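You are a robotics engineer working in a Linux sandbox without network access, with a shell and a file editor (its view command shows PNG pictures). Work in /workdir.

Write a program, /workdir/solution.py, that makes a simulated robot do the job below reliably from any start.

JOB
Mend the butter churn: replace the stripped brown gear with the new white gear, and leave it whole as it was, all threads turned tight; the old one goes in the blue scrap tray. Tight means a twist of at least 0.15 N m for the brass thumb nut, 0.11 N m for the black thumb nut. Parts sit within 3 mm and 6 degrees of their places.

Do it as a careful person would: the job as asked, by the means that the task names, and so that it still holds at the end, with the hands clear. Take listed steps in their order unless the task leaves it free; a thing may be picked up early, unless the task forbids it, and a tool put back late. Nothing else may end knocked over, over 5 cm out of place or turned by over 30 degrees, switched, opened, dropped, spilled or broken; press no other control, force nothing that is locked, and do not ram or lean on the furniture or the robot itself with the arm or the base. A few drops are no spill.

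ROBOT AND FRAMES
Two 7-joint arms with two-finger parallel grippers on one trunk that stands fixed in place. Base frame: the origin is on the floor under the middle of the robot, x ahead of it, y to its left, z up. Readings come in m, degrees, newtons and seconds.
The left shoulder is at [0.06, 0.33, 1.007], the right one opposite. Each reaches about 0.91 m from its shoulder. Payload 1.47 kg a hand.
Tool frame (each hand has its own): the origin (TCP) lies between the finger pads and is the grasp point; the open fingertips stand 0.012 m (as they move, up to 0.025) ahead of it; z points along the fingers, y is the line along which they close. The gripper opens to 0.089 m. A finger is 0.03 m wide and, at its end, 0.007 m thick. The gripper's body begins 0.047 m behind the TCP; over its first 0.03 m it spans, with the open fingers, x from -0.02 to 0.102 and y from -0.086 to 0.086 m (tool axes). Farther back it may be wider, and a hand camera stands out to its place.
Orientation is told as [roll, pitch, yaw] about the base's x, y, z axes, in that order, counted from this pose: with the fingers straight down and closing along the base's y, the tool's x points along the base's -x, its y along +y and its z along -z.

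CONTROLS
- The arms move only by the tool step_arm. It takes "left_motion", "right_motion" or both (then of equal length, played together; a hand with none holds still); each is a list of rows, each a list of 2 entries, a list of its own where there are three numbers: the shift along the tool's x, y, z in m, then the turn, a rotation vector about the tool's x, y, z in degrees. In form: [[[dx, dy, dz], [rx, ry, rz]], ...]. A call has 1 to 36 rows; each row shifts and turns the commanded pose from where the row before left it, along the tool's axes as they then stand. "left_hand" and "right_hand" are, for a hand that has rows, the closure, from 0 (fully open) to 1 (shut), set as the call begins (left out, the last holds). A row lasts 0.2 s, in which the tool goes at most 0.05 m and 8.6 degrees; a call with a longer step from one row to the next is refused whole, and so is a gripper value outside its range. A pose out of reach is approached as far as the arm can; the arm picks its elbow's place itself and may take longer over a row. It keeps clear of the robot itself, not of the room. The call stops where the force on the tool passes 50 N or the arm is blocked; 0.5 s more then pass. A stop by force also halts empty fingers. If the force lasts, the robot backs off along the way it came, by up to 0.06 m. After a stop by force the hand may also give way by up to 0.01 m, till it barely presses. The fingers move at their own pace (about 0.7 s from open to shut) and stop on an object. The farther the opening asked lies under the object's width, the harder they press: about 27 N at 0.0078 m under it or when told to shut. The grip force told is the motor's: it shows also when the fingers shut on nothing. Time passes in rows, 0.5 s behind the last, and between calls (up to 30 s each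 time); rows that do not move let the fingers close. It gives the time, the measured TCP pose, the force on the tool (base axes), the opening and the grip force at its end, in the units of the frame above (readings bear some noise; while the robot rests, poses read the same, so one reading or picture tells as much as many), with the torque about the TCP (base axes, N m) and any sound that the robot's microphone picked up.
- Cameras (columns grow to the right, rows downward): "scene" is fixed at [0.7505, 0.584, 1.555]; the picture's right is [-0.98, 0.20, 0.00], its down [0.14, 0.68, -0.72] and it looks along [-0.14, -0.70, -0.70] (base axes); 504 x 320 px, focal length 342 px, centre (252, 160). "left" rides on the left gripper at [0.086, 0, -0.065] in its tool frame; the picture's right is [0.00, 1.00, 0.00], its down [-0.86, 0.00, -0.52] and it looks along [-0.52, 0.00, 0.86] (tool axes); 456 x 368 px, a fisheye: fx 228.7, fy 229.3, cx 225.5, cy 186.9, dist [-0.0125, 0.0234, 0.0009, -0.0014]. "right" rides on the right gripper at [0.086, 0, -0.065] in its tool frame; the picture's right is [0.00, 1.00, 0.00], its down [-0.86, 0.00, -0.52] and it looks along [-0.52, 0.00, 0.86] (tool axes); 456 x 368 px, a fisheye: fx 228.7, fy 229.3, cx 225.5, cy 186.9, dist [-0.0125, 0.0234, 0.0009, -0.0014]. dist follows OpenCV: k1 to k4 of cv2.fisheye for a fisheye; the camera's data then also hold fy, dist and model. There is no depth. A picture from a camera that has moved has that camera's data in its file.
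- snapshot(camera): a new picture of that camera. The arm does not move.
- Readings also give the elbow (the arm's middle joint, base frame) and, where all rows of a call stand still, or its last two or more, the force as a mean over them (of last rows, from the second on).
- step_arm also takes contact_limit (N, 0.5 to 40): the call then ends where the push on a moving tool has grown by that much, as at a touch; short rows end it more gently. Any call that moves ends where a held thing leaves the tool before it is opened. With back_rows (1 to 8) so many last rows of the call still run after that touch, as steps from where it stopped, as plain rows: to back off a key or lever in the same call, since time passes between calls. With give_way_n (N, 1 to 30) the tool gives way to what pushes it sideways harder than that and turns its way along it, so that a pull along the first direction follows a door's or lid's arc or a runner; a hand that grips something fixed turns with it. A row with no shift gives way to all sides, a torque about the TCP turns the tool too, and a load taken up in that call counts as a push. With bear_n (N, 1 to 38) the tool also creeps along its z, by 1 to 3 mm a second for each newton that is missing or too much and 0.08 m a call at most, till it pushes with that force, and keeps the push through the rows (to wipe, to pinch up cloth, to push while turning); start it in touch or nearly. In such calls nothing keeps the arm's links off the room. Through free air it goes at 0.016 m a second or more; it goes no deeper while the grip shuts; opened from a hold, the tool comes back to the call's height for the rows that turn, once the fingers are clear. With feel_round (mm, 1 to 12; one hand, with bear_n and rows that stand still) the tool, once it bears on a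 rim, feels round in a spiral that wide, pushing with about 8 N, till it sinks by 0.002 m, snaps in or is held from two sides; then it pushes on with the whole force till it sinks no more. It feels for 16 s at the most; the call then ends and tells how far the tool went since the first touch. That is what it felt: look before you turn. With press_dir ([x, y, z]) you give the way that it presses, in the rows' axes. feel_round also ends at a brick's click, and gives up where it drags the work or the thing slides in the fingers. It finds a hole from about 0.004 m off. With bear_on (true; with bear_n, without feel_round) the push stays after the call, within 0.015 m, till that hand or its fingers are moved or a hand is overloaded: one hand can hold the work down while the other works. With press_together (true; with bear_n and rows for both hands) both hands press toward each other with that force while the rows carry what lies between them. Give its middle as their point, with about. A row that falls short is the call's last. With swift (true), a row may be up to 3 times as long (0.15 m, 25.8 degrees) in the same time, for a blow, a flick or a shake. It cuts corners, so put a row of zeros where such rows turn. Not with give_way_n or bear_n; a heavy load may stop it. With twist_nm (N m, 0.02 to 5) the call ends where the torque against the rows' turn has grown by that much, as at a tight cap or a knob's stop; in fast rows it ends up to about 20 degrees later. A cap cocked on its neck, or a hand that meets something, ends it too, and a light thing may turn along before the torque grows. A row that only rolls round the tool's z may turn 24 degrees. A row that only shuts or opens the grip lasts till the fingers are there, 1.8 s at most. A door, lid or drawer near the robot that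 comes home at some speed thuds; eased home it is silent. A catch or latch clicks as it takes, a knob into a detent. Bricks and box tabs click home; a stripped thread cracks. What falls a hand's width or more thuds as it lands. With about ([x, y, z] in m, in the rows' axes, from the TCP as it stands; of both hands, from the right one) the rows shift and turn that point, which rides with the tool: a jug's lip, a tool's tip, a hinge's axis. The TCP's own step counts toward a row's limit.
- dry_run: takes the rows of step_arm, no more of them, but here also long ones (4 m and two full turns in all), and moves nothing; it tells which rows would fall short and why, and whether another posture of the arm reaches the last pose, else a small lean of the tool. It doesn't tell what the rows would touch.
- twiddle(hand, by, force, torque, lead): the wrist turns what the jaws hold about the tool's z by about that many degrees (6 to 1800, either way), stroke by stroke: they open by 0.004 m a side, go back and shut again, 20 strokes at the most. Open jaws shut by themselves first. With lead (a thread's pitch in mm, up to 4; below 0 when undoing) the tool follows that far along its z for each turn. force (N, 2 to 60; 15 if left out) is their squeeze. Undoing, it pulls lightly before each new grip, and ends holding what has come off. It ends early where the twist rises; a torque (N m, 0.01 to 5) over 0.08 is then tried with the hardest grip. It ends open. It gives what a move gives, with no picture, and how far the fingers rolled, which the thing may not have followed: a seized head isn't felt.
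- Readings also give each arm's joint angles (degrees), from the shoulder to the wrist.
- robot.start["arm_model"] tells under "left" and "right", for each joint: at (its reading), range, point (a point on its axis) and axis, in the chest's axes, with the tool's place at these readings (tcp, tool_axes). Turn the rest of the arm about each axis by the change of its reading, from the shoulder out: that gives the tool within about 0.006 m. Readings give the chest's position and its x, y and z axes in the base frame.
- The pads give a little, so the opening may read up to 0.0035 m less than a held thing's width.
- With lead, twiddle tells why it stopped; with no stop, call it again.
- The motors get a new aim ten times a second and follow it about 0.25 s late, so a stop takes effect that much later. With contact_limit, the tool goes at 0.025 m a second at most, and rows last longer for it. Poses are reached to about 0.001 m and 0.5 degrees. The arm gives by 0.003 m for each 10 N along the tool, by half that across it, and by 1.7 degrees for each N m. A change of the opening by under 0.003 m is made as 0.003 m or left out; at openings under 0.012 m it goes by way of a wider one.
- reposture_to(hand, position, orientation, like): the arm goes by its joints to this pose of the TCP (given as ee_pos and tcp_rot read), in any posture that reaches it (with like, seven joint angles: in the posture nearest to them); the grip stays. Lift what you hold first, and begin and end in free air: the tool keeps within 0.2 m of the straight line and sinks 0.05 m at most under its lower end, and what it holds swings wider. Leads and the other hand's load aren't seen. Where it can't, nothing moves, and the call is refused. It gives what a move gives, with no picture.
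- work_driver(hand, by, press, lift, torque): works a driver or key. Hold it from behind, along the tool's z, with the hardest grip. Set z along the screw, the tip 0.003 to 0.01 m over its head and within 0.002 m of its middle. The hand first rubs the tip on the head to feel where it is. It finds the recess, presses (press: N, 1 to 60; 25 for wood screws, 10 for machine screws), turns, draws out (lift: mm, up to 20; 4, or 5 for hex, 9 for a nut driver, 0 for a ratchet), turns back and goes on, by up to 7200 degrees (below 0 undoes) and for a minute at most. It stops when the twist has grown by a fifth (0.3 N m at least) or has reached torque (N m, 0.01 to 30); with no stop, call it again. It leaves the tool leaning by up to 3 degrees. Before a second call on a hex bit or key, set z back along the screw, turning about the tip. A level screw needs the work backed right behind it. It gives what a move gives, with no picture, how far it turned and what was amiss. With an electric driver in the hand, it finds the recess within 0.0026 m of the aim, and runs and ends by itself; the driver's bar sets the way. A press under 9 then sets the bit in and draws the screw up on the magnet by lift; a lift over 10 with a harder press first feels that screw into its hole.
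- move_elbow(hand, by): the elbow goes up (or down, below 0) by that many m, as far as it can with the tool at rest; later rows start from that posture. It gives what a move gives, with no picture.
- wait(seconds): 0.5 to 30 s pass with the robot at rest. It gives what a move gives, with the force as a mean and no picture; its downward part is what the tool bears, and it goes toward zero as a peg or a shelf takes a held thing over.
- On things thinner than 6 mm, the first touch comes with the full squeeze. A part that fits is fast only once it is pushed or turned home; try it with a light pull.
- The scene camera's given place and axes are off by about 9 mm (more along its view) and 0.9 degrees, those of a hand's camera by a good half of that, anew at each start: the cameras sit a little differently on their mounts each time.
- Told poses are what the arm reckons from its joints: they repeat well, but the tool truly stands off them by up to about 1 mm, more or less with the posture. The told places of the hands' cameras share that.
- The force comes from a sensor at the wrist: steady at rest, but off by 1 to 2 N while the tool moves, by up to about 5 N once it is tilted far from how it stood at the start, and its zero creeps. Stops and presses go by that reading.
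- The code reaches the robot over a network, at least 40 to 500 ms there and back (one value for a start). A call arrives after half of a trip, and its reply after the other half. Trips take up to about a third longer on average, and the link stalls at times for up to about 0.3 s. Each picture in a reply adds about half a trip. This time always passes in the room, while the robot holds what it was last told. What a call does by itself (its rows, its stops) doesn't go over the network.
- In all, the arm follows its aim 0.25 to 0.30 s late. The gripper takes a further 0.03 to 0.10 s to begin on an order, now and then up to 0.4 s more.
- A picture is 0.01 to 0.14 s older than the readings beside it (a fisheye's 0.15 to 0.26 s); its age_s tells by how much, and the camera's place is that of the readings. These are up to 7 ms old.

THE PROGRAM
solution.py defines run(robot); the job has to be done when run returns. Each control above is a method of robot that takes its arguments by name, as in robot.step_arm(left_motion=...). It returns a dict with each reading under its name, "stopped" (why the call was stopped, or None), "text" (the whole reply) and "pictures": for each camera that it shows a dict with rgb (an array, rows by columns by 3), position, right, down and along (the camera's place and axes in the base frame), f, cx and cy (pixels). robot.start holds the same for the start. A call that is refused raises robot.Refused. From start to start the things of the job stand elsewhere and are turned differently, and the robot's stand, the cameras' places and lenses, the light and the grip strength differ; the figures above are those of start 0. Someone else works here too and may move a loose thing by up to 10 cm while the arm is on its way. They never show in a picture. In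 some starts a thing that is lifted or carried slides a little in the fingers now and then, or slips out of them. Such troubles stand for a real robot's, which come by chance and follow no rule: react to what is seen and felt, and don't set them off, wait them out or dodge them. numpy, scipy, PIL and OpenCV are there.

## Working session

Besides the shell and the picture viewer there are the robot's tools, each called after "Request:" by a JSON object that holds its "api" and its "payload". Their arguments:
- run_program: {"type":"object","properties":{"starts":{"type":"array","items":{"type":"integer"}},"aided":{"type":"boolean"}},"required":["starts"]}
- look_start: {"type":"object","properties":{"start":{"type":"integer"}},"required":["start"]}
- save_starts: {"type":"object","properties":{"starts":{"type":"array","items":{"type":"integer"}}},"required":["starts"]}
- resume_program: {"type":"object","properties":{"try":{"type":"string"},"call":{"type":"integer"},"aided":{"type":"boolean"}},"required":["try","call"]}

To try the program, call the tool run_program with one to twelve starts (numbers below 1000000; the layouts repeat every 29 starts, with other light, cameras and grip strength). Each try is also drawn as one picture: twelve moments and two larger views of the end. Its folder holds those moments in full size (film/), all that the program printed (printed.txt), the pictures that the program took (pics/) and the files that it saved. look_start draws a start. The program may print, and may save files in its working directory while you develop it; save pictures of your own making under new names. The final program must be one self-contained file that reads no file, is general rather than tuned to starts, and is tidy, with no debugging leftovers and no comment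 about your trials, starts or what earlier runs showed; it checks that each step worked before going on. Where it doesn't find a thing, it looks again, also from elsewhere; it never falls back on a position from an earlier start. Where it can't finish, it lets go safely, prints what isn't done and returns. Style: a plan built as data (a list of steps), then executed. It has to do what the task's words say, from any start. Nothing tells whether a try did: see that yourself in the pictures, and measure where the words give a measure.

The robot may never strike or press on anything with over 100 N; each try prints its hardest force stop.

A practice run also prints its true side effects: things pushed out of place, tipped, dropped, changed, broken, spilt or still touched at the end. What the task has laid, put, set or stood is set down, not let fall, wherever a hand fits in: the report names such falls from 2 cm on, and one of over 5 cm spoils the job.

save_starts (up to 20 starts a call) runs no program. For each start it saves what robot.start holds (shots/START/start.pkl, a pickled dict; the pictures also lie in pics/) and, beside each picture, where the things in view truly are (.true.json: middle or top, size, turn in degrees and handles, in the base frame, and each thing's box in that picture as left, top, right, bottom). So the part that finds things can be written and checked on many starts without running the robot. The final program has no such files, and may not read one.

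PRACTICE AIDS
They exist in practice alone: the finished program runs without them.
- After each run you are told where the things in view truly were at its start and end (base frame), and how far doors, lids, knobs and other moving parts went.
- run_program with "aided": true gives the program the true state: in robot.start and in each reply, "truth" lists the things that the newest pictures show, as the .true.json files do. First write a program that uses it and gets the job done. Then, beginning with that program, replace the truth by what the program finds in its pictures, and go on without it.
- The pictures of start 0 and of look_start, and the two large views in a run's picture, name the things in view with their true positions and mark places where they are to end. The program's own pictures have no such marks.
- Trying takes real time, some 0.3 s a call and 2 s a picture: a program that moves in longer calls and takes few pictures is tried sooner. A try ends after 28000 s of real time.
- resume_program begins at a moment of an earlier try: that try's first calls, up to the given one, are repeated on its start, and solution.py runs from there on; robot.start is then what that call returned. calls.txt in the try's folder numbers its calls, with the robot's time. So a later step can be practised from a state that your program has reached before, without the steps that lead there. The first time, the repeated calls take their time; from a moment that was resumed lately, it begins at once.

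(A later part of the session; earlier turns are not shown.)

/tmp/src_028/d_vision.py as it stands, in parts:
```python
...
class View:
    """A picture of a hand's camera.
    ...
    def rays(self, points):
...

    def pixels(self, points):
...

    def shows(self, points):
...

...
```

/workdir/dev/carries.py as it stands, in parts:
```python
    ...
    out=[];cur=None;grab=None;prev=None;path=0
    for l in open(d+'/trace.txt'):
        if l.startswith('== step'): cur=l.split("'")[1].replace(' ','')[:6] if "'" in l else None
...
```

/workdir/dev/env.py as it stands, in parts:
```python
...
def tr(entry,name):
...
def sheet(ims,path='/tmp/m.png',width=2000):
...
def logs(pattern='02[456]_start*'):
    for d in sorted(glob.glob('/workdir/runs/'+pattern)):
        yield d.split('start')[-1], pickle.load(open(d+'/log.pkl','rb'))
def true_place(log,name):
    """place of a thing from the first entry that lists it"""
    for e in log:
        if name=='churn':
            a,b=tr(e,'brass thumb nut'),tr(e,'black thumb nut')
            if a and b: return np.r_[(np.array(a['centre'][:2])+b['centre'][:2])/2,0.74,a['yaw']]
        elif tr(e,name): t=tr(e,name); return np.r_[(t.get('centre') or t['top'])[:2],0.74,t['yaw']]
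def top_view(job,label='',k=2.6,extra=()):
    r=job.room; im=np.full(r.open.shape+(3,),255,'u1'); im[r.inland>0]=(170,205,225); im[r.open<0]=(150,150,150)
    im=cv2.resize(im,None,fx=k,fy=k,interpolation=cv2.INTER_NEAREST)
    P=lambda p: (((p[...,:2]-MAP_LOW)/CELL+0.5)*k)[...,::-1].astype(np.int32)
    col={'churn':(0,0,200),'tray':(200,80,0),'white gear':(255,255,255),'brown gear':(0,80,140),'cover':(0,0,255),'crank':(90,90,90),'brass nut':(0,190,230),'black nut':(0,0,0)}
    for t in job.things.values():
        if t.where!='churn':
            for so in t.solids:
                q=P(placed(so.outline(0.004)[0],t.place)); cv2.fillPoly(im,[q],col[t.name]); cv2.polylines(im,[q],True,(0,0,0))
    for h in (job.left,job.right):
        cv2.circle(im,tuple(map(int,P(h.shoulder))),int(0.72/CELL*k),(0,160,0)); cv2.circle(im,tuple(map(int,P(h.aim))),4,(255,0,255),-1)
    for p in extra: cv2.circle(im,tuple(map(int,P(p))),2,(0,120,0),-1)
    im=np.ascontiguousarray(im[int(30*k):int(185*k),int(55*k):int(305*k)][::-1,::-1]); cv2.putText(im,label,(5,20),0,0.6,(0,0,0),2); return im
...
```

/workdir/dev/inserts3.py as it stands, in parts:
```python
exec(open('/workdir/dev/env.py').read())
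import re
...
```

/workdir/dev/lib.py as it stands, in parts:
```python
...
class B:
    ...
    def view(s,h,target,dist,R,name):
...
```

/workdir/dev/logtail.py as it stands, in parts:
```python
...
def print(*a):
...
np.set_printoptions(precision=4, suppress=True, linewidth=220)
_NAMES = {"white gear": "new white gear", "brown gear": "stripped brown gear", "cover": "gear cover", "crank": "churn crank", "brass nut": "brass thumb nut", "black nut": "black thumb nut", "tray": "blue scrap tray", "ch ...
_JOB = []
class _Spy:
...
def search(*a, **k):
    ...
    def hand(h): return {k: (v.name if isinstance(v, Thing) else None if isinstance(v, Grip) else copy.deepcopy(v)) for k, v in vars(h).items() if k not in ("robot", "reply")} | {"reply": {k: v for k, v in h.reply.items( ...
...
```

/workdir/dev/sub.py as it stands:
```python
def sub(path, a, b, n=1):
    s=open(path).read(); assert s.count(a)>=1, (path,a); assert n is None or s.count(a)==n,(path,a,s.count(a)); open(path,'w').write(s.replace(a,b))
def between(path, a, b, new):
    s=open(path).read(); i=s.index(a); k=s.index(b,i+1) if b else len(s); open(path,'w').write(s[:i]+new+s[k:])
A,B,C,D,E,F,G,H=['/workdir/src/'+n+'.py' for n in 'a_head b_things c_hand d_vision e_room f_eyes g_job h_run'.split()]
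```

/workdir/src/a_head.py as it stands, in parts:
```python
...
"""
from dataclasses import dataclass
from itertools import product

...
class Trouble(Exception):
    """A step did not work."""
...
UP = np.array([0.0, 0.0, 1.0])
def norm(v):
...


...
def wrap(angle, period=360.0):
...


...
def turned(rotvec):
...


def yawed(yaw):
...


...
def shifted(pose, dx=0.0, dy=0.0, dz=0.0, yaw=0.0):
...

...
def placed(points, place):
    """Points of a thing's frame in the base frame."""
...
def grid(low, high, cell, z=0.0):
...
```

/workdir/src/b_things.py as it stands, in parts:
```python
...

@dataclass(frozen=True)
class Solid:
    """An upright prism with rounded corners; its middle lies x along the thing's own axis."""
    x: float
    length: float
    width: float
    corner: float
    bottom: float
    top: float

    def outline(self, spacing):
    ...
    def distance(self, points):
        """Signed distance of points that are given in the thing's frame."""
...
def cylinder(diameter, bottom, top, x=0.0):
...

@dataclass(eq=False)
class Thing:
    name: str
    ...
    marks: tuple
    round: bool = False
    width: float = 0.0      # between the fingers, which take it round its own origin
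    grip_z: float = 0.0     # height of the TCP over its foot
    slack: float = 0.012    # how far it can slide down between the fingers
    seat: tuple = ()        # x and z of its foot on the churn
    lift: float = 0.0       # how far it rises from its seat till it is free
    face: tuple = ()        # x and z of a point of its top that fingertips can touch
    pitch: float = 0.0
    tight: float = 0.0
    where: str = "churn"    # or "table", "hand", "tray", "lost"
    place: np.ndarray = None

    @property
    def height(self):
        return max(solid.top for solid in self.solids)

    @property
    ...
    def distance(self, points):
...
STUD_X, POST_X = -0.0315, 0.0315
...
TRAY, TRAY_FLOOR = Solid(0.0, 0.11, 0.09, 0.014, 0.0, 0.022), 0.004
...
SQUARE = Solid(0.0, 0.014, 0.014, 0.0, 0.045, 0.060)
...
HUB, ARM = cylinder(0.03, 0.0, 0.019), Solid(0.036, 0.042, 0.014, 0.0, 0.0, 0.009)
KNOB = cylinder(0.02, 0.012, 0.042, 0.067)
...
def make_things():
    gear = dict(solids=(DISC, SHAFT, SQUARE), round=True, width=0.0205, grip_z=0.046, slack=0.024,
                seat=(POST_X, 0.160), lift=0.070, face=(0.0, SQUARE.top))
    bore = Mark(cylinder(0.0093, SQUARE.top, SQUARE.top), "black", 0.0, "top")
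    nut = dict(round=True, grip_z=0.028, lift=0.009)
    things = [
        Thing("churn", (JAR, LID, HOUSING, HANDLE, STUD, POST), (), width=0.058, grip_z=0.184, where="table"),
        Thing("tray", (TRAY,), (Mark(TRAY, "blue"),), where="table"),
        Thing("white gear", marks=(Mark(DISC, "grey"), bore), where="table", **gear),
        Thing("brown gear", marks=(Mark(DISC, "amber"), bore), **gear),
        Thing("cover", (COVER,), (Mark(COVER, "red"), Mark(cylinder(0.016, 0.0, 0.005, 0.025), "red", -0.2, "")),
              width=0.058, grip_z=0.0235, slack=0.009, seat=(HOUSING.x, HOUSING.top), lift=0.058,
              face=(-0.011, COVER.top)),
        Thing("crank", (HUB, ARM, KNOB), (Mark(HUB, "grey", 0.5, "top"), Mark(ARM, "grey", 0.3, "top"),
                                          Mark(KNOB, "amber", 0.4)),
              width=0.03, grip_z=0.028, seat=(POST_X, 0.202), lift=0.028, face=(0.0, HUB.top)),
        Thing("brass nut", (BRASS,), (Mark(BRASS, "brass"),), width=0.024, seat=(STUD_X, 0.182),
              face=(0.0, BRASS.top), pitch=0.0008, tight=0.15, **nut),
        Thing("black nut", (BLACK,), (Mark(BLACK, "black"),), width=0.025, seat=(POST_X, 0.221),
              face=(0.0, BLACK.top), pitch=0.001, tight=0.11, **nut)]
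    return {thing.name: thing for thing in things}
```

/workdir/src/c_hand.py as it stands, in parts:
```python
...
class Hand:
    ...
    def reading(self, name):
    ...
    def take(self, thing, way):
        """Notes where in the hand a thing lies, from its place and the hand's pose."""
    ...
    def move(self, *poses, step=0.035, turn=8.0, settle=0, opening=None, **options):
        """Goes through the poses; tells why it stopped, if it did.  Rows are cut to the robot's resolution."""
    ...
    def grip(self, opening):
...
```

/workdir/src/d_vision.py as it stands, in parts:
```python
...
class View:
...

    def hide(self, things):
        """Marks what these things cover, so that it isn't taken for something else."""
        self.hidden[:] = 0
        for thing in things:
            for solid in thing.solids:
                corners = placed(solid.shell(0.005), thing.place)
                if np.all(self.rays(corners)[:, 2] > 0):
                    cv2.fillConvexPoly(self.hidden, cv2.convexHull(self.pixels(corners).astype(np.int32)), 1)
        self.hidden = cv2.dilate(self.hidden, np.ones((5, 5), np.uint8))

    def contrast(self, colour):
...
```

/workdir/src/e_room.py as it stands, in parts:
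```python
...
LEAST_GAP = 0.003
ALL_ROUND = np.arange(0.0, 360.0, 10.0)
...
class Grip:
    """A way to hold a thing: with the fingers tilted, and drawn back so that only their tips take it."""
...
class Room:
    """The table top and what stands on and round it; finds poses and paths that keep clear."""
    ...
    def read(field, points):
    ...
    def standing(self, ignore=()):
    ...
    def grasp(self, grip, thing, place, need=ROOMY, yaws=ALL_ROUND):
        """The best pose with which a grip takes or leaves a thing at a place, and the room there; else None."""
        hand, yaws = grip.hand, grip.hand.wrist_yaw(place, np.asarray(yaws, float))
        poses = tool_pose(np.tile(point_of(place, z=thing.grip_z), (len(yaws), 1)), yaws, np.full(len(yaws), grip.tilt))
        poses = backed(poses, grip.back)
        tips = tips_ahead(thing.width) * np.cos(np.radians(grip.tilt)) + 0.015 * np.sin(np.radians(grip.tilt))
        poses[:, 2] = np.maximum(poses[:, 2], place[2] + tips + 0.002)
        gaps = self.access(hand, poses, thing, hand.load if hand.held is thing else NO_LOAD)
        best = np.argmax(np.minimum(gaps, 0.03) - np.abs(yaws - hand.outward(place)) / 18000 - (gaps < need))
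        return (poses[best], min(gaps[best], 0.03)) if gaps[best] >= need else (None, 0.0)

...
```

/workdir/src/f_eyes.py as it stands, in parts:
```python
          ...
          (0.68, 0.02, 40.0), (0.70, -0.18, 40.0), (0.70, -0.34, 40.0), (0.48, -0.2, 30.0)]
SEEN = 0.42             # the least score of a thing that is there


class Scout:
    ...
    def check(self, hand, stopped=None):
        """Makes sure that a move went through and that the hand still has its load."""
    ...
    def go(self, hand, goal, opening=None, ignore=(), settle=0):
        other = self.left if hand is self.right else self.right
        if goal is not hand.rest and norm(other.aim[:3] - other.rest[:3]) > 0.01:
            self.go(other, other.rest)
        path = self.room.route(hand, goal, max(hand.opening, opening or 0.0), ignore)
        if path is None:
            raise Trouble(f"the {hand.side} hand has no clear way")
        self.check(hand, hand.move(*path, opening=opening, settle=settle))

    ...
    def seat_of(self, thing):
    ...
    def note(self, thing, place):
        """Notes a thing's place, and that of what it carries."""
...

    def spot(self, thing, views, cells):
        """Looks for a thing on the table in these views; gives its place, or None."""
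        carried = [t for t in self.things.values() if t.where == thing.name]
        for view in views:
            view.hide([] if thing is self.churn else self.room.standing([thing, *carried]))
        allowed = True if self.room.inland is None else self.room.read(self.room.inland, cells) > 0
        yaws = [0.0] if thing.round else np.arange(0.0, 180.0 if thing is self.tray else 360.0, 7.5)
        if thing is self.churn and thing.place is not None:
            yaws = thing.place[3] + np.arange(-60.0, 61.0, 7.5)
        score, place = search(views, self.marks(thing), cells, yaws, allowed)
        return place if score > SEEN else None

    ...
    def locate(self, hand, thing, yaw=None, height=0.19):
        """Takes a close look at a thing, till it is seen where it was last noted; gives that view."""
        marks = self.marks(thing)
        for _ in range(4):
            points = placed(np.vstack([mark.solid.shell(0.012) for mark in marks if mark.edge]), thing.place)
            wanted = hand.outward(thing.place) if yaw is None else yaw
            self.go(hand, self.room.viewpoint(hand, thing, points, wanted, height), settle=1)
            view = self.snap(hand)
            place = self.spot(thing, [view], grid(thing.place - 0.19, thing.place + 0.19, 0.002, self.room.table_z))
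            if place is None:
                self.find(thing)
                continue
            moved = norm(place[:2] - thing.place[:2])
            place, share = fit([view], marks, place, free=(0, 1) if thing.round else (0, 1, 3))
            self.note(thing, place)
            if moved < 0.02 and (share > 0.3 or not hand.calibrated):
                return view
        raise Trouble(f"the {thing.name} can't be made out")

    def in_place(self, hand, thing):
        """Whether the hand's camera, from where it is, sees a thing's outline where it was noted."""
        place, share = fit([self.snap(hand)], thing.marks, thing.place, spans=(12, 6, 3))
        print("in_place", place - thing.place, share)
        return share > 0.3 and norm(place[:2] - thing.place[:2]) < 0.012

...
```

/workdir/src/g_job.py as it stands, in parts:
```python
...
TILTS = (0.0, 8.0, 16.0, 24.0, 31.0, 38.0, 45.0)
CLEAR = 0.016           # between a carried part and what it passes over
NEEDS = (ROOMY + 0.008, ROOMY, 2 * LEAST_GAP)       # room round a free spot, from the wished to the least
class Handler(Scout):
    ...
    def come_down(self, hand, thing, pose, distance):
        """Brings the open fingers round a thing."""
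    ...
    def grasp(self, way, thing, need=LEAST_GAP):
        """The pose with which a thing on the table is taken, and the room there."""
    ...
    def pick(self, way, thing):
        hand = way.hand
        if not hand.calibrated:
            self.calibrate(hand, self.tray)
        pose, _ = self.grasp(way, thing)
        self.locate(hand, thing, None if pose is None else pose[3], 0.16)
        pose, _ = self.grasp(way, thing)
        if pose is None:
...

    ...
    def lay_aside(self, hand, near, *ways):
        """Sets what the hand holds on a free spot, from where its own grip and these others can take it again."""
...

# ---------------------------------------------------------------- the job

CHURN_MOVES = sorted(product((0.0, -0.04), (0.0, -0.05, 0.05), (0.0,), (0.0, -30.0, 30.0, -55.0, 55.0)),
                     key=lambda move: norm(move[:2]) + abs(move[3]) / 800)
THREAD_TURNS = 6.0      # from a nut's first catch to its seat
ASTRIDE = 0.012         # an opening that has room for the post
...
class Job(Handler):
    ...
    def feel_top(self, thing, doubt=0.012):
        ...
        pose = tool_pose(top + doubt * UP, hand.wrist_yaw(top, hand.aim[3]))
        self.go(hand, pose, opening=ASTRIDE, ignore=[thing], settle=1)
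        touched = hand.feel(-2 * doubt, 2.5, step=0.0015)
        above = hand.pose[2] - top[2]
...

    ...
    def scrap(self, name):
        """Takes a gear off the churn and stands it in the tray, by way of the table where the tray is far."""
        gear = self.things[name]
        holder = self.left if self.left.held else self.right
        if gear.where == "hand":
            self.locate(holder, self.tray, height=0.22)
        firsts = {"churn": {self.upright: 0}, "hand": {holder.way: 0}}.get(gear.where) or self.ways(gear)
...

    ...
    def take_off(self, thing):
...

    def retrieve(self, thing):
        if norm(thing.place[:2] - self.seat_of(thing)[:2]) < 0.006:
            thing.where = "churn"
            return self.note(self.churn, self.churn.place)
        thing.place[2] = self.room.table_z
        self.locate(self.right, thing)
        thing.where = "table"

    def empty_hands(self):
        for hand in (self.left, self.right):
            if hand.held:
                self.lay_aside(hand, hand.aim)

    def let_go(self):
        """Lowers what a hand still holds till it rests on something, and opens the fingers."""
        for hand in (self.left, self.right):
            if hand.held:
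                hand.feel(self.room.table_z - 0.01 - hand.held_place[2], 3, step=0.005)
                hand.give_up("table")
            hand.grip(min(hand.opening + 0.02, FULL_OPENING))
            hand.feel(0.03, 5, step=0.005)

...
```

```bash
cd /workdir && cp -r src /tmp/src_before_lies && python3 - <<'EOF'
exec(open('dev/sub.py').read())
sub(B,'''@dataclass(eq=False)
class Thing:''','''@dataclass(frozen=True)
class Lie:
    """A way in which a part can come to rest: spun about its own z, then tipped over toward its x."""
    tip: float
    spin: float = 0.0
    grip: tuple = (0.0, 0.0, 0.0)       # where the fingers take it then, in its own frame


@dataclass(eq=False)
class Thing:''')
sub(B,'''    pitch: float = 0.0
''','''    lies: tuple = ()        # how it can lie after a fall, other than on its foot
    pitch: float = 0.0
''')
sub(B,"seat=(POST_X, 0.160), lift=0.070, face=(0.0, SQUARE.top))","seat=(POST_X, 0.160), lift=0.070, face=(0.0, SQUARE.top), lies=(Lie(108.0, 0.0, (0.0, 0.0, 0.035)),))")
sub(B,"nut = dict(round=True, grip_z=0.028, lift=0.009)","nut = dict(round=True, grip_z=0.028, lift=0.009, lies=(Lie(90.0, 0.0, (0.0, 0.0, 0.008)),))\n    by_knob = (KNOB.x, 0.0, 0.03)")
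sub(B,"lift=0.028, face=(0.0, HUB.top)),","lift=0.028, face=(0.0, HUB.top),\n              lies=(Lie(90.0, 90.0, by_knob), Lie(90.0, -90.0, by_knob), Lie(160.0, 180.0, (0.0, 0.0, 0.01)))),")
sub(D,'''    def hide(self, things):
        """Marks what these things cover, so that it isn't taken for something else."""
        self.hidden[:] = 0
        for thing in things:
            for solid in thing.solids:
                corners = placed(solid.shell(0.005), thing.place)
                if np.all(self.rays(corners)[:, 2] > 0):
                    cv2.fillConvexPoly(self.hidden, cv2.convexHull(self.pixels(corners).astype(np.int32)), 1)
        self.hidden = cv2.dilate(self.hidden, np.ones((5, 5), np.uint8))
''','''    def silhouette(self, shells):
        """What these convex bodies cover in the picture."""
        mask = np.zeros_like(self.hidden)
        for shell in shells:
            if np.all(self.rays(shell)[:, 2] > 0):
                cv2.fillConvexPoly(mask, cv2.convexHull((8 * self.pixels(shell)).astype(np.int32)), 1, shift=3)
        return mask

    def hide(self, things):
        """Marks what these things cover, so that it isn't taken for something else."""
        shells = [placed(solid.shell(0.005), thing.place) for thing in things for solid in thing.solids]
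        self.hidden = cv2.dilate(self.silhouette(shells), np.ones((5, 5), np.uint8))
''')
open(D,'a').write('''

def best_lie(view, thing):
    """The lie, and the place under its grip, at which a thing's silhouette best covers its patch of colour."""
    def centre(mask):
        moments = cv2.moments(mask)
        return np.array([moments["m10"], moments["m01"]]) / max(moments["m00"], 1.0)

    share = np.max([view.share(mark.colour) for mark in thing.marks if mark.weight > 0], 0) * (1 - view.hidden)
    labels, _ = ndimage.label(ndimage.binary_dilation(share > 0.5, iterations=2))
    counts = np.bincount(labels[view.silhouette([placed(thing.shell(0.005), thing.place)]) > 0], minlength=2)
    patch, best = share * (labels == 1 + np.argmax(counts[1:])), (0.0, None, None)
    slope = np.diff(view.pixels(thing.place[:3] + [[0.0, 0.0, 0.0], [0.001, 0.0, 0.0], [0.001, 0.001, 0.0]]), axis=0)
    for lie in (Lie(0.0), *thing.lies):
        turn = turned([0.0, lie.tip, 0.0]) @ yawed(lie.spin)
        shells = [(solid.shell(0.004) - lie.grip) @ turn.T for solid in thing.solids]
        lowest = np.vstack(shells)[:, 2].min()
        for yaw in np.arange(0.0, 1.0 if thing.round and not lie.tip else 360.0, 6.0):
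            place = np.r_[thing.place[:3], yaw]
            for _ in range(3):
                mask = view.silhouette([placed(shell - lowest * UP, place) for shell in shells])
                place[:2] += 0.001 * (centre(patch) - centre(mask)) @ np.linalg.inv(slope)
            overlap = np.minimum(mask, patch).sum() / max(np.maximum(mask, patch).sum(), 1.0)
            best = max(best, (overlap, lie, place), key=lambda entry: entry[0])
    return best
''')
EOF
cat > /tmp/v.py <<'EOF'
exec(open('dev/env.py').read())
N={"white gear": "new white gear", "brown gear": "stripped brown gear", "crank": "churn crank", "brass nut": "brass thumb nut", "black nut": "black thumb nut"}
import dataclasses
rows=[]
for s,d in logs(sys.argv[1]):
    for e in d['log']:
        if 'locate' not in e['who']: continue
        things=make_things()
        for n,(w,p) in e['things'].items(): things[n].where,things[n].place=w,p
        for n,tn in N.items():
            t=tr(e,tn); th=things[n]
            if not t or not 0.7<t['centre'][2]<0.78 or th.where not in('lost','table'): continue
            v=View(e['pic'],e['mount'],e['free']); c=np.array(t['centre'])
            if th.place is None or norm(th.place[:2]-c[:2])>0.05 or norm(c-v.eye)>0.235 or not v.shows(c[None])[0] or norm(v.pixels(c[None])[0]-[228,150])>110: continue
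            if t['tilt']<30 and np.random.rand()>float(sys.argv[2]): continue
            room=Room(things); v.hide([x for x in room.standing([th]) if x.name!='tray'])
            sc,pl=search([v],th.marks,grid(th.place-0.1,th.place+0.1,0.002,e['table_z']),[0.] if th.round else np.arange(0,360,7.5))
            th.place=pl; t0=time.time(); o,lie,p=best_lie(v,th); dt=time.time()-t0
            alt=[]
            for l in (Lie(0.0),*th.lies):
                if l!=lie:
                    src=best_lie.__code__; th2=dataclasses.replace(th,lies=(l,)) if l.tip else dataclasses.replace(th,lies=())
                    r=best_lie(v,th2); alt.append(f"{r[1].tip:.0f}:{r[0]:.2f}")
            print(s,n,'tilt',t['tilt'],f"score {sc:.2f} -> tip {lie.tip:.0f}/{lie.spin:.0f} iou {o:.2f}",alt,'off',((p[:2]-c[:2])*1000).round(),'yaw',p[3],f"{dt:.1f}s")
EOF
python3 /tmp/v.py '038_start*' 0.3
```

```text
87 brown gear tilt 0 score 0.94 -> tip 0/0 iou 0.92 ['0:0.92'] off [-1.  1.] yaw 0.0 0.1s
87 brown gear tilt 70 score 0.74 -> tip 108/0 iou 0.78 ['0:0.50'] off [-2. -0.] yaw 120.0 0.1s
87 brown gear tilt 70 score 0.63 -> tip 108/0 iou 0.76 ['0:0.44'] off [-3.  7.] yaw 114.0 0.1s
87 brown gear tilt 70 score 0.64 -> tip 108/0 iou 0.76 ['0:0.44'] off [-3.  7.] yaw 114.0 0.1s
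87 brown gear tilt 70 score 0.64 -> tip 108/0 iou 0.77 ['0:0.44'] off [-3.  7.] yaw 114.0 0.1s
87 brown gear tilt 70 score 0.62 -> tip 108/0 iou 0.75 ['0:0.44'] off [-3.  6.] yaw 114.0 0.1s
87 brown gear tilt 70 score 0.62 -> tip 108/0 iou 0.76 ['0:0.44'] off [-3.  7.] yaw 114.0 0.1s
87 brown gear tilt 70 score 0.63 -> tip 108/0 iou 0.77 ['0:0.44'] off [-3.  7.] yaw 114.0 0.1s
87 brown gear tilt 70 score 0.64 -> tip 108/0 iou 0.76 ['0:0.45'] off [-3.  7.] yaw 114.0 0.1s
87 brown gear tilt 70 score 0.63 -> tip 108/0 iou 0.75 ['0:0.44'] off [-3.  7.] yaw 114.0 0.1s
87 brown gear tilt 70 score 0.64 -> tip 108/0 iou 0.77 ['0:0.45'] off [-3.  7.] yaw 114.0 0.1s
87 brown gear tilt 70 score 0.62 -> tip 108/0 iou 0.76 ['0:0.44'] off [-4.  7.] yaw 114.0 0.1s
87 brown gear tilt 70 score 0.64 -> tip 108/0 iou 0.76 ['0:0.45'] off [-3.  7.] yaw 114.0 0.1s
88 black nut tilt 87 score 0.82 -> tip 90/0 iou 0.90 ['0:0.77'] off [-1.  0.] yaw 24.0 0.1s
88 brown gear tilt 0 score 0.94 -> tip 0/0 iou 0.91 ['0:0.91'] off [ 1. -2.] yaw 0.0 0.1s
88 brown gear tilt 0 score 0.92 -> tip 0/0 iou 0.89 ['0:0.89'] off [-0. -1.] yaw 0.0 0.1s
88 brown gear tilt 0 score 0.93 -> tip 0/0 iou 0.89 ['0:0.89'] off [-1. -1.] yaw 0.0 0.1s
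88 white gear tilt 0 score 0.98 -> tip 0/0 iou 0.94 ['0:0.94'] off [ 1. -1.] yaw 0.0 0.1s
88 white gear tilt 0 score 0.98 -> tip 0/0 iou 0.93 ['0:0.93'] off [-1.  0.] yaw 0.0 0.1s
88 crank tilt 0 score 0.92 -> tip 160/180 iou 0.02 ['0:0.02', '0:0.02', '90:0.02'] off [-132.   25.] yaw 138.0 0.3s
89 black nut tilt 87 score 0.77 -> tip 90/0 iou 0.87 ['0:0.72'] off [ 0. -1.] yaw 84.0 0.1s
89 brown gear tilt 0 score 0.92 -> tip 0/0 iou 0.90 ['0:0.90'] off [ 1. -1.] yaw 0.0 0.1s
89 white gear tilt 0 score 0.97 -> tip 0/0 iou 0.94 ['0:0.94'] off [ 1. -0.] yaw 0.0 0.1s
90 black nut tilt 87 score 0.79 -> tip 90/0 iou 0.90 ['0:0.76'] off [1. 0.] yaw 24.0 0.1s
90 white gear tilt 108 score 0.64 -> tip 108/0 iou 0.77 ['0:0.56'] off [-1.  2.] yaw 102.0 0.1s
90 white gear tilt 108 score 0.64 -> tip 108/0 iou 0.64 ['0:0.56'] off [-0.  1.] yaw 102.0 0.1s
90 white gear tilt 108 score 0.63 -> tip 108/0 iou 0.63 ['0:0.56'] off [-0.  0.] yaw 102.0 0.1s
90 white gear tilt 108 score 0.63 -> tip 108/0 iou 0.69 ['0:0.56'] off [-0.  2.] yaw 102.0 0.1s
90 white gear tilt 108 score 0.64 -> tip 108/0 iou 0.62 ['0:0.56'] off [0. 0.] yaw 102.0 0.1s
90 white gear tilt 108 score 0.64 -> tip 108/0 iou 0.91 ['0:0.52'] off [-1.  5.] yaw 102.0 0.1s
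90 white gear tilt 108 score 0.65 -> tip 108/0 iou 0.80 ['0:0.56'] off [-1.  3.] yaw 102.0 0.1s
90 white gear tilt 108 score 0.63 -> tip 108/0 iou 0.67 ['0:0.56'] off [-0.  1.] yaw 102.0 0.1s
90 white gear tilt 108 score 0.66 -> tip 108/0 iou 0.85 ['0:0.55'] off [-1.  3.] yaw 102.0 0.1s
90 white gear tilt 108 score 0.61 -> tip 108/0 iou 0.58 ['0:0.55'] off [ 0. -0.] yaw 102.0 0.1s
90 white gear tilt 108 score 0.63 -> tip 108/0 iou 0.64 ['0:0.55'] off [0. 1.] yaw 102.0 0.1s
92 crank tilt 0 score 1.01 -> tip 160/180 iou 0.82 ['0:0.82', '0:0.82', '0:0.82'] off [ 25. -10.] yaw 162.0 0.3s
92 black nut tilt 0 score 0.76 -> tip 90/0 iou 0.62 ['0:0.56'] off [-2. -2.] yaw 162.0 0.1s
92 brown gear tilt 0 score 0.94 -> tip 0/0 iou 0.91 ['0:0.91'] off [ 1. -1.] yaw 0.0 0.1s
92 brown gear tilt 0 score 0.94 -> tip 0/0 iou 0.91 ['0:0.91'] off [ 1. -0.] yaw 0.0 0.1s
92 brown gear tilt 108 score 0.59 -> tip 108/0 iou 0.89 ['0:0.52'] off [-6. -3.] yaw 192.0 0.1s
92 brown gear tilt 108 score 0.60 -> tip 108/0 iou 0.90 ['0:0.52'] off [-6. -3.] yaw 192.0 0.1s
92 brown gear tilt 108 score 0.58 -> tip 108/0 iou 0.89 ['0:0.51'] off [-6. -3.] yaw 192.0 0.1s
92 brown gear tilt 108 score 0.61 -> tip 108/0 iou 0.90 ['0:0.52'] off [-6. -3.] yaw 192.0 0.1s
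92 brown gear tilt 108 score 0.58 -> tip 108/0 iou 0.89 ['0:0.51'] off [-6. -3.] yaw 192.0 0.1s
92 brown gear tilt 108 score 0.60 -> tip 108/0 iou 0.90 ['0:0.52'] off [-6. -3.] yaw 192.0 0.1s
92 brown gear tilt 108 score 0.59 -> tip 108/0 iou 0.90 ['0:0.51'] off [-6. -3.] yaw 192.0 0.1s
93 crank tilt 160 score 0.67 -> tip 0/0 iou 0.76 ['0:0.76', '0:0.76', '0:0.76'] off [-12. -34.] yaw 72.0 0.3s
93 brown gear tilt 108 score 0.57 -> tip 108/0 iou 0.84 ['0:0.49'] off [ 5. -5.] yaw 324.0 0.1s
93 brown gear tilt 108 score 0.56 -> tip 108/0 iou 0.84 ['0:0.49'] off [ 5. -5.] yaw 324.0 0.1s
93 brown gear tilt 108 score 0.56 -> tip 108/0 iou 0.83 ['0:0.48'] off [ 5. -5.] yaw 324.0 0.1s
93 brown gear tilt 108 score 0.58 -> tip 108/0 iou 0.84 ['0:0.49'] off [ 5. -5.] yaw 324.0 0.1s
93 brown gear tilt 108 score 0.56 -> tip 108/0 iou 0.85 ['0:0.48'] off [ 5. -5.] yaw 324.0 0.1s
93 brown gear tilt 108 score 0.56 -> tip 108/0 iou 0.84 ['0:0.48'] off [ 5. -6.] yaw 324.0 0.1s
93 brown gear tilt 108 score 0.56 -> tip 108/0 iou 0.85 ['0:0.49'] off [ 5. -5.] yaw 324.0 0.1s
93 black nut tilt 0 score 0.94 -> tip 90/0 iou 0.84 ['0:0.78'] off [-1. -1.] yaw 54.0 0.1s
93 brown gear tilt 108 score 0.55 -> tip 108/0 iou 0.84 ['0:0.48'] off [ 5. -5.] yaw 324.0 0.1s
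93 black nut tilt 0 score 0.96 -> tip 90/0 iou 0.83 ['0:0.79'] off [-1. -1.] yaw 54.0 0.1s
93 brown gear tilt 108 score 0.57 -> tip 108/0 iou 0.85 ['0:0.49'] off [ 5. -5.] yaw 324.0 0.1s
93 black nut tilt 0 score 0.95 -> tip 90/0 iou 0.82 ['0:0.78'] off [-1. -1.] yaw 54.0 0.1s
93 brown gear tilt 108 score 0.57 -> tip 108/0 iou 0.84 ['0:0.49'] off [ 5. -5.] yaw 324.0 0.1s
93 brown gear tilt 108 score 0.57 -> tip 108/0 iou 0.84 ['0:0.49'] off [ 5. -5.] yaw 324.0 0.1s
94 black nut tilt 87 score 0.75 -> tip 90/0 iou 0.83 ['0:0.71'] off [-1. -1.] yaw 90.0 0.1s
94 black nut tilt 87 score 0.77 -> tip 90/0 iou 0.84 ['0:0.75'] off [-1. -1.] yaw 90.0 0.1s
94 brass nut tilt 87 score 0.80 -> tip 90/0 iou 0.85 ['0:0.72'] off [ 0. -1.] yaw 300.0 0.1s
94 brass nut tilt 87 score 0.79 -> tip 90/0 iou 0.89 ['0:0.76'] off [ 0. -2.] yaw 300.0 0.1s
```

```bash
cd /workdir && cat > /tmp/v.py <<'EOF'
exec(open('dev/env.py').read())
import dataclasses, collections
N={"white gear": "new white gear", "crank": "churn crank", "brass nut": "brass thumb nut", "black nut": "black thumb nut", "cover":"gear cover"}
R=collections.defaultdict(list)
for pat in sys.argv[1:]:
  for d in sorted(glob.glob('/workdir/runs/'+pat)):
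    if not os.path.exists(d+'/log.pkl'): continue
    for e in pickle.load(open(d+'/log.pkl','rb'))['log']:
        if 'pick' not in e['who'] or 'calibrate' in e['who']: continue
        things=make_things()
        for n,(w,p) in e['things'].items(): things[n].where,things[n].place=w,p
        v=View(e['pic'],e['mount'],e['free'])
        c=[n for n in N if things[n].where=='table' and tr(e,N[n])]
        if not c: continue
        n=min(c,key=lambda n:norm(things[n].place[:3]-v.eye)); th=things[n]; t=tr(e,N[n])
        if n=='cover' or norm(th.place[:2]-t['centre'][:2])>0.05 or t['tilt']>10: continue
        v.hide([x for x in Room(things).standing([th]) if x.name!='tray'])
        sc,pl=search([v],th.marks,grid(th.place-0.06,th.place+0.06,0.002,e['table_z']),[0.] if th.round else np.arange(0,360,7.5))
        th.place=pl; a=best_lie(v,dataclasses.replace(th,lies=()))[0]; b=best_lie(v,th)
        R[n].append((sc,a,b[0]-a,b[1].tip))
for n,l in R.items():
    l=np.array(l); print(n,len(l),'score',np.quantile(l[:,0],[0,.05,.5,1]),'iou',np.quantile(l[:,1],[0,.05,.5,1]),'wrong',(l[:,3]>0).sum(),l[l[:,3]>0][:,2:].tolist()[:8])
EOF
python3 /tmp/v.py '029_*' '03[13]_*'
```

```text
Traceback (most recent call last):
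  File "/tmp/v.py", line 20, in <module>
    R[n].append((sc,a,b[0]-a,b[1].tip))
                             ^^^^^^^^
AttributeError: 'NoneType' object has no attribute 'tip'
```

```bash
cd /workdir && sed -i 's/R\[n\].append((sc,a,b\[0\]-a,b\[1\].tip))/R[n].append((sc,a,b[0]-a,b[1].tip)) if b[1] else print("none",d,e["n"],n,sc)/' /tmp/v.py && python3 /tmp/v.py '029_*' '03[13]_*'
```

```text
none /workdir/runs/029_start61 176 white gear 0.0
none /workdir/runs/029_start63 192 white gear 0.0
none /workdir/runs/031_start69 185 white gear 0.0
none /workdir/runs/031_start71 176 white gear 0.0
none /workdir/runs/033_start80 189 black nut 0.0
none /workdir/runs/033_start81 176 white gear 0.0
none /workdir/runs/033_start83 184 white gear 0.0
none /workdir/runs/033_start85 179 black nut 0.0
none /workdir/runs/033_start86 170 white gear 0.0
white gear 53 score [0.     0.     0.9673 0.9928] iou [0.     0.024  0.9137 0.9447] wrong 7 [[0.05873920023441315, 108.0], [0.17140670120716095, 108.0], [0.020030053332448006, 108.0], [0.06182209774851799, 108.0], [0.1348891258239746, 108.0], [0.1285526007413864, 108.0], [0.0001882622018456459, 108.0]]
brass nut 28 score [0.9187 0.9509 0.9673 0.9936] iou [0.804  0.8848 0.9532 0.9678] wrong 2 [[0.011285364627838135, 90.0], [0.06947767734527588, 90.0]]
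crank 40 score [0.6298 0.6532 0.7349 1.0064] iou [0.0214 0.0218 0.7976 0.8564] wrong 24 [[0.056824564933776855, 160.0], [0.006738185882568359, 160.0], [0.01925647258758545, 160.0], [0.012855112552642822, 160.0], [0.0386618971824646, 160.0], [0.01769155263900757, 160.0], [0.0012617819011211395, 160.0], [0.03799313306808472, 160.0]]
black nut 21 score [0.2025 0.93   0.957  0.9789] iou [0.4412 0.7883 0.9236 0.9509] wrong 2 [[0.12831231951713562, 90.0], [0.04058563709259033, 90.0]]
```

```bash
cd /workdir && cat > /tmp/v.py <<'EOF'
exec(open('dev/env.py').read())
import dataclasses, collections, re
N={"white gear": "new white gear", "crank": "churn crank", "brass nut": "brass thumb nut", "black nut": "black thumb nut", "cover":"gear cover","brown gear":"stripped brown gear"}
R=collections.defaultdict(list); ims=[]
for pat in sys.argv[1:]:
  for d in sorted(glob.glob('/workdir/runs/'+pat)):
    if not os.path.exists(d+'/log.pkl'): continue
    tgt={}
    for l in open(d+'/trace.txt'):
        if l.startswith('== step'): cur=l.split("'")[1] if "'" in l else None
        m=re.match(r'#(\d+) snap',l)
        if m: tgt[int(m[1])]=cur
    for e in pickle.load(open(d+'/log.pkl','rb'))['log']:
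        if 'pick' not in e['who'] or 'calibrate' in e['who']: continue
        things=make_things()
        for n,(w,p) in e['things'].items(): things[n].where,things[n].place=w,p
        v=View(e['pic'],e['mount'],e['free'])
        n=tgt[e['n']]; th=things[n]; t=tr(e,N[n])
        if n=='cover' or not t or norm(th.place[:2]-t['centre'][:2])>0.05 or t['tilt']>10: continue
        v.hide([x for x in Room(things).standing([th]) if x.name!='tray'])
        sc,pl=search([v],th.marks,grid(th.place-0.1,th.place+0.1,0.002,e['table_z']),[0.] if th.round else np.arange(0,360,7.5))
        th.place=pl; a=best_lie(v,dataclasses.replace(th,lies=()))[0]; b=best_lie(v,th)
        R[n].append((sc,a,b[0]-a,b[1].tip))
        if (b[1].tip and b[1].tip!=160) or a<0.7:
            c=np.array(t['centre']); dist=norm(c-v.eye); px=v.pixels(c[None])[0]; r=int((0.03 if 'nut' in n else 0.065)/dist*229)
            sh=np.max([v.share(m.colour) for m in th.marks if m.weight>0],0)*(1-v.hidden)
            f=lambda I: cv2.resize(cv2.getRectSubPix(np.ascontiguousarray(I),(2*r,2*r),tuple(map(float,px))),(160,160))
            im=np.hstack([f(v.picture['rgb'][...,::-1]),f(np.dstack([(sh*255).astype('u1')]*3))]); cv2.putText(im,f"{d[-2:]} {sc:.2f} {a:.2f} {b[0]:.2f}",(4,16),0,0.5,(255,0,0),1); ims.append(im)
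for n,l in R.items():
    l=np.array(l); print(n,len(l),'score',np.quantile(l[:,0],[0,.05,.5,1]),'iou',np.quantile(l[:,1],[0,.05,.5,1]),'wrong',l[l[:,3]>0][:,3].tolist())
if ims: sheet(ims[:20],width=1280)
EOF
python3 /tmp/v.py '029_*' '03[13]_*'
```

```text
brown gear 26 score [0.9144 0.917  0.9378 0.9597] iou [0.8912 0.8918 0.9119 0.9401] wrong []
white gear 46 score [0.912  0.9474 0.9696 0.9928] iou [0.8865 0.9015 0.9183 0.9491] wrong []
brass nut 29 score [0.9187 0.9511 0.9676 0.9936] iou [0.804  0.8848 0.953  0.9678] wrong [90.0, 90.0]
crank 38 score [0.958  0.9615 1.0146 1.0707] iou [0.0214 0.0218 0.7976 0.8545] wrong [160.0, 160.0, 160.0, 160.0, 160.0, 160.0, 160.0, 160.0, 160.0, 160.0, 160.0, 160.0, 160.0, 160.0, 160.0, 160.0, 160.0, 160.0, 160.0, 160.0, 160.0, 160.0, 160.0, 160.0]
black nut 18 score [0.93   0.9364 0.9568 0.9789] iou [0.8697 0.8817 0.9316 0.9509] wrong []
```

View /tmp/m.png

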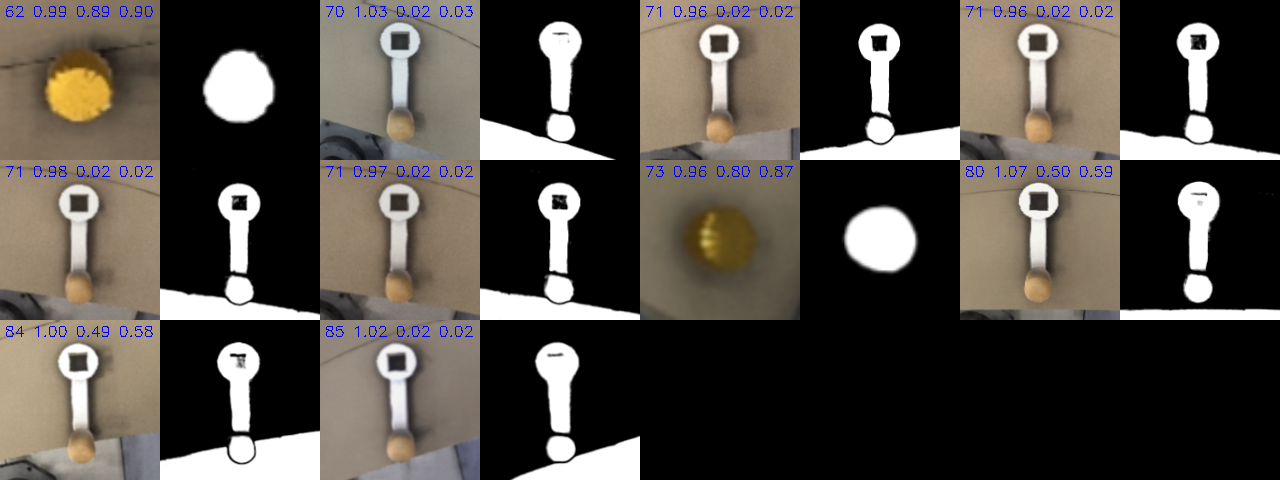

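```bash
cd /workdir && python3 - <<'EOF'
exec(open('dev/sub.py').read())
between(D,"def best_lie(view, thing):",None,'''def best_lie(view, thing, ground):
    """The lie, and the place under its grip, at which a thing's silhouette best covers its colours on some ground."""
    def centre(mask):
        moments = cv2.moments(mask)
        return np.array([moments["m10"], moments["m01"]]) / max(moments["m00"], 1.0)

    patch = np.max([view.share(mark.colour) for mark in thing.marks if mark.weight > 0], 0)
    patch *= view.silhouette([ground]) * (1 - view.hidden)
    slope = np.diff(view.pixels(thing.place[:3] + 0.001 * np.tri(3, k=-1)), axis=0)
    best = (-1.0, None, None)
    for lie, yaw in product(thing.lies, np.arange(0.0, 360.0, 6.0)):
        turn = turned([0.0, lie.tip, 0.0]) @ yawed(lie.spin)
        shells = [(solid.shell(0.004) - lie.grip) @ turn.T for solid in thing.solids]
        place, lowest = np.r_[thing.place[:3], yaw], np.vstack(shells)[:, 2].min()
        for _ in range(3):
            mask = view.silhouette([placed(shell - lowest * UP, place) for shell in shells])
            place[:2] += 0.001 * (centre(patch) - centre(mask)) @ np.linalg.inv(slope)
        overlap = np.minimum(mask, patch).sum() / max(np.maximum(mask, patch).sum(), 1.0)
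        best = max(best, (overlap, lie, place), key=lambda entry: entry[0])
    print("lie", best)
    return best[1:]


def shows_hole(view, nut):
    """Whether the middle of a nut's upper face is dark, as it is when the nut lies upside down."""
    middle, ring = (read(view.tint[..., 1], view.pixels(placed(cylinder(d, 0, 0).shell(0.001), nut.place) + nut.height * UP))
                    for d in (0.002, 0.013))
    print("hole", np.median(middle) / np.median(ring))
    return np.median(middle) < 0.75 * np.median(ring)
''')
sub(F,"SEEN = 0.42             # the least score of a thing that is there\n","SEEN = 0.42             # the least score of a thing that is there\nSTANDING = 0.87         # and of one that stands on its foot, seen from close by\n")
sub(F,"def spot(self, thing, views, cells):","def spot(self, thing, views, cells, least=SEEN):")
sub(F,'''carried = [t for t in self.things.values() if t.where == thing.name]
        for view in views:
            view.hide([] if thing is self.churn else self.room.standing([thing, *carried]))''','''bare = [t for t in self.things.values() if t.where == thing.name or t is self.tray and thing.where == "lost"]
        for view in views:
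            view.hide([] if thing is self.churn else self.room.standing([thing, *bare]))''')
sub(F,"return place if score > SEEN else None","return place if score > least else None")
sub(F,"grid(thing.place - 0.19, thing.place + 0.19, 0.002, self.room.table_z))","self.round_about(thing, 0.19))")
sub(F,"if moved < 0.02 and (share > 0.3 or not hand.calibrated):",'if moved < 0.02 and (share > 0.3 or not hand.calibrated or thing.where == "lost"):')
sub(F,'''    def in_place(self''','''    def round_about(self, thing, distance):
        return grid(thing.place - distance, thing.place + distance, 0.002, self.room.table_z)

    def lie_of(self, thing):
        """Finds a part that has fallen; tells how it lies and where to take it, unless it stands on its foot."""
        view = self.locate(self.left if thing.place[1] > 0.2 else self.right, thing, height=0.16)
        if thing.lies and self.spot(thing, [view], self.round_about(thing, 0.12), STANDING) is None:
            ground = self.round_about(thing, max(thing.radius, thing.height) + 0.012)
            return best_lie(view, thing, ground[self.room.read(self.room.inland, ground) > 0.005])
        if thing.pitch and shows_hole(view, thing):
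            return Lie(180.0), thing.place
        return None, thing.place

    def in_place(self''')
sub(F,'''        other = self.left if hand is self.right else self.right
''','''        if not hand.held and hand.reading("grip_force") > 5:
            hand.grip(hand.opening + 0.02)
        other = self.left if hand is self.right else self.right
''')
sub(E,"+ 0.015 * np.sin(np.radians(grip.tilt))","+ 0.015 * abs(np.sin(np.radians(grip.tilt)))")
sub(G,'''        self.go(hand, pose, opening=ASTRIDE, ignore=[thing], settle=1)
''','''        self.go(hand, pose, ignore=[thing], settle=1)
        hand.grip(ASTRIDE)
''')
sub(G,'''        gear = self.things[name]
        holder''','''        gear = self.things[name]
        if gear.where == "tray":
            return
        holder''')
sub(G,'''

# ---------------------------------------------------------------- the job
''','''
    def tip_back(self, thing, place):
        """Takes a part that lies with its top toward the place's yaw, and sets it down tipped back by the wrist.

        A part that the hands can't take that way round is only brought nearer.  Tells where it is then.
        """
        size = max(thing.radius, 0.7 * thing.height)
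        fallen = Thing(thing.name, (cylinder(2 * size, 0.0, 0.03),), (), True, grip_z=0.028, slack=0.03, place=place)
        hands, across = (self.right, self.left), place[3] + np.array([180.0, 168.0, 192.0])
        plans = [(Grip(hand, tilt), across, 0.035, RIGHTING[1]) for tilt in (RIGHTING[0], 0.0) for hand in hands]
        plans += [(Grip(hand, tilt), ALL_ROUND, min(2 * size, 0.06), tilt) for tilt in TILTS for hand in hands]
        for way, yaws, fallen.width, last_tilt in plans:
            hand, (pose, _) = way.hand, self.room.grasp(way, fallen, place, LEAST_GAP, yaws)
            if pose is not None:
                break
        else:
            raise Trouble(f"the {thing.name} lies out of reach")
        self.come_down(hand, fallen, pose, 0.05)
        if hand.grip(0.0) < 0.008:
            raise Trouble(f"the {hand.side} hand has missed the {thing.name}")
        fallen.width = hand.opening
        hand.take(fallen, Grip(hand, last_tilt))
        self.check(hand, hand.move(shifted(hand.aim, dz=0.04), step=0.0125))
        self.lay_aside(hand, place, *([self.upright] if hand is self.right else []))
        return fallen.place


# ---------------------------------------------------------------- the job
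''')
sub(G,"CLEAR = 0.016 ","RIGHTING = (-15.0, 60.0)        # the tilts at which a fallen part is picked up and set down\nCLEAR = 0.016 ")
between(G,"    def retrieve(self, thing):","    def empty_hands(self):",'''    def retrieve(self, thing):
        """Takes a part that has dropped back onto its seat; one that has fallen further is stood on its foot."""
        if norm(thing.place[:2] - self.seat_of(thing)[:2]) < 0.006:
            thing.where = "churn"
            self.note(self.churn, self.churn.place)
            with suppress(Trouble):
                return self.take_off(thing)
        thing.where, thing.place[2], top = "lost", self.room.table_z, 0.0
        for _ in range(6):
            lie, place = self.lie_of(thing)
            in_tray = self.tray.distance(place[:3] + TRAY_FLOOR * UP) < 0 and thing.name == "brown gear"
            if lie is None or in_tray:
                thing.where = "tray" if in_tray else "table"
                return
            if thing.pitch:     # both ends look alike, so it is tipped on the way that it was tipped before
                place[3] = top + wrap(place[3] - top, 180.0) * (lie.tip < 180)
            thing.place = self.tip_back(thing, place)
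            top = thing.place[3]
        raise Trouble(f"the {thing.name} can't be stood up")

''')
sub(A,"from dataclasses import dataclass\n","from contextlib import suppress\nfrom dataclasses import dataclass\n")
EOF
grep -n "def go" -A12 src/f_eyes.py; grep -n "drop" runs/038_start9[034]/trace.txt runs/038_start88/trace.txt | cut -c1-150; grep -n -A4 "! drop" runs/038_start94/trace.txt | cut -c1-120 | head -30
```

```text
31:    def go(self, hand, goal, opening=None, ignore=(), settle=0):
32-        if not hand.held and hand.reading("grip_force") > 5:
33-            hand.grip(hand.opening + 0.02)
34-        other = self.left if hand is self.right else self.right
35-        if goal is not hand.rest and norm(other.aim[:3] - other.rest[:3]) > 0.01:
36-            self.go(other, other.rest)
37-        path = self.room.route(hand, goal, max(hand.opening, opening or 0.0), ignore)
38-        if path is None:
39-            raise Trouble(f"the {hand.side} hand has no clear way")
40-        self.check(hand, hand.move(*path, opening=opening, settle=settle))
41-
42-    def snap(self, hand):
43-        return View(self.robot.snapshot(camera=hand.side)["pictures"][hand.side], hand.mount, free_view(hand))
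runs/038_start90/trace.txt:121:! drop black nut from [ 0.613 -0.215  0.995] off seat 0.037 to ([0.559, -0.283, 0.752], 87)
runs/038_start90/trace.txt:279:! drop brown gear from [0.654 0.129 0.772] off seat 0.312 to ([0.648, 0.142, 0.77], 0)
runs/038_start90/trace.txt:313:! drop brown gear from [0.671 0.158 0.773] off seat 0.342 to ([0.676, 0.159, 0.77], 0)
runs/038_start90/trace.txt:365:! drop white gear from [ 0.752 -0.165  0.807] off seat 0.124 to ([0.809, -0.064, 0.756], 108)
runs/038_start93/trace.txt:121:! drop black nut from [ 0.578 -0.312  0.865] off seat 0.134 to ([0.587, -0.319, 0.748], 0)
runs/038_start93/trace.txt:151:! drop crank from [ 0.618 -0.183  0.899] off seat 0.115 to ([0.657, -0.068, 0.751], 160)
runs/038_start93/trace.txt:269:! drop brown gear from [ 0.65  -0.214  0.958] off seat 0.07 to ([0.601, -0.254, 0.756], 108)
runs/038_start94/trace.txt:119:! drop black nut from [ 0.633 -0.38   0.963] off seat 0.129 to ([0.642, -0.383, 0.752], 87)
runs/038_start94/trace.txt:149:! drop crank from [ 0.682 -0.347  0.914] off seat 0.078 to ([0.814, -0.288, 0.753], 90)
runs/038_start94/trace.txt:268:! drop brown gear from [ 0.69  -0.219  0.982] off seat 0.054 to ([1.028, -0.456, 0.756], 107)
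runs/038_start88/trace.txt:119:! drop black nut from [ 0.642 -0.259  0.997] off seat 0.056 to ([0.681, -0.426, 0.752], 87)
runs/038_start88/trace.txt:275:! drop brown gear from [0.635 0.13  0.786] off seat 0.369 to ([0.637, 0.124, 0.77], 0)
runs/038_start88/trace.txt:309:! drop brown gear from [0.64  0.132 0.786] off seat 0.37 to ([0.638, 0.137, 0.77], 0)
runs/038_start88/trace.txt:360:! drop white gear from [0.731 0.1   0.772] off seat 0.336 to ([0.727, 0.091, 0.77], 0)
runs/038_start88/trace.txt:389:! drop white gear from [0.643 0.095 0.778] off seat 0.333 to ([0.626, 0.105, 0.77], 0)
119:! drop black nut from [ 0.633 -0.38   0.963] off seat 0.129 to ([0.642, -0.383, 0.752], 87)
120-#81 t191 r put>check>grip 1r {'right_hand': 0.42567567567567566} p[ 0.6237 -0.397   0.9845] r[   0.     0.3 -174.2] 
121-#82 t193 r check>feel>move 6r {'contact_limit': 5} p[ 0.6233 -0.397   1.015 ] r[   0.     0.3 -174.2] F[-0.2  0.1  0
122-Trouble at 'take off the black nut': the black nut has slipped out of the right hand
123-#83 t195 r locate>go>move 8r {} p[ 0.5386 -0.3858  0.8724] r[ -0.3   0.3 173.3] F[-0.1  0.  -0.2] T[ 0.   -0.01  0. 
--
149:! drop crank from [ 0.682 -0.347  0.914] off seat 0.078 to ([0.814, -0.288, 0.753], 90)
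150-#98 t221 r put>check>grip 1r {'right_hand': 0.3693693693693695} p[ 0.6908 -0.3769  0.9032] r[  -0.2    0.  -136.6] F
151-#99 t223 r check>feel>move 7r {'contact_limit': 5} p[ 0.6906 -0.3769  0.9329] r[  -0.2    0.  -136.6] F[-0.2 -0.2 -0
152-Trouble at 'take off the crank': the crank has slipped out of the right hand
153-#100 t225 r locate>go>move 9r {} p[ 0.5827 -0.3882  0.8857] r[ -0.1   0.1 175.8] F[0.  0.1 0.2] T[-0.02  0.   -0.01]
--
268:! drop brown gear from [ 0.69  -0.219  0.982] off seat 0.054 to ([1.028, -0.456, 0.756], 107)
269-#190 t437 r put>check>grip 1r {'right_hand': 0.4763513513513514} p[ 0.6809 -0.1739  1.0078] r[  -0.1    0.  -166.8] 
270-#191 t439 r check>feel>move 7r {'contact_limit': 5} p[ 0.6808 -0.1745  1.0374] r[  -0.1    0.  -166.8] F[ 0.   0.1 -
271-Trouble at 'put the brown gear in the tray': the brown gear has slipped out of the right hand
272-#192 t442 r locate>go>move 9r {} p[ 0.5536 -0.2069  0.8782] r[   0.2   12.  -165.8] F[-0.2 -0.1  0. ] T[-0.01 -0.02 
```

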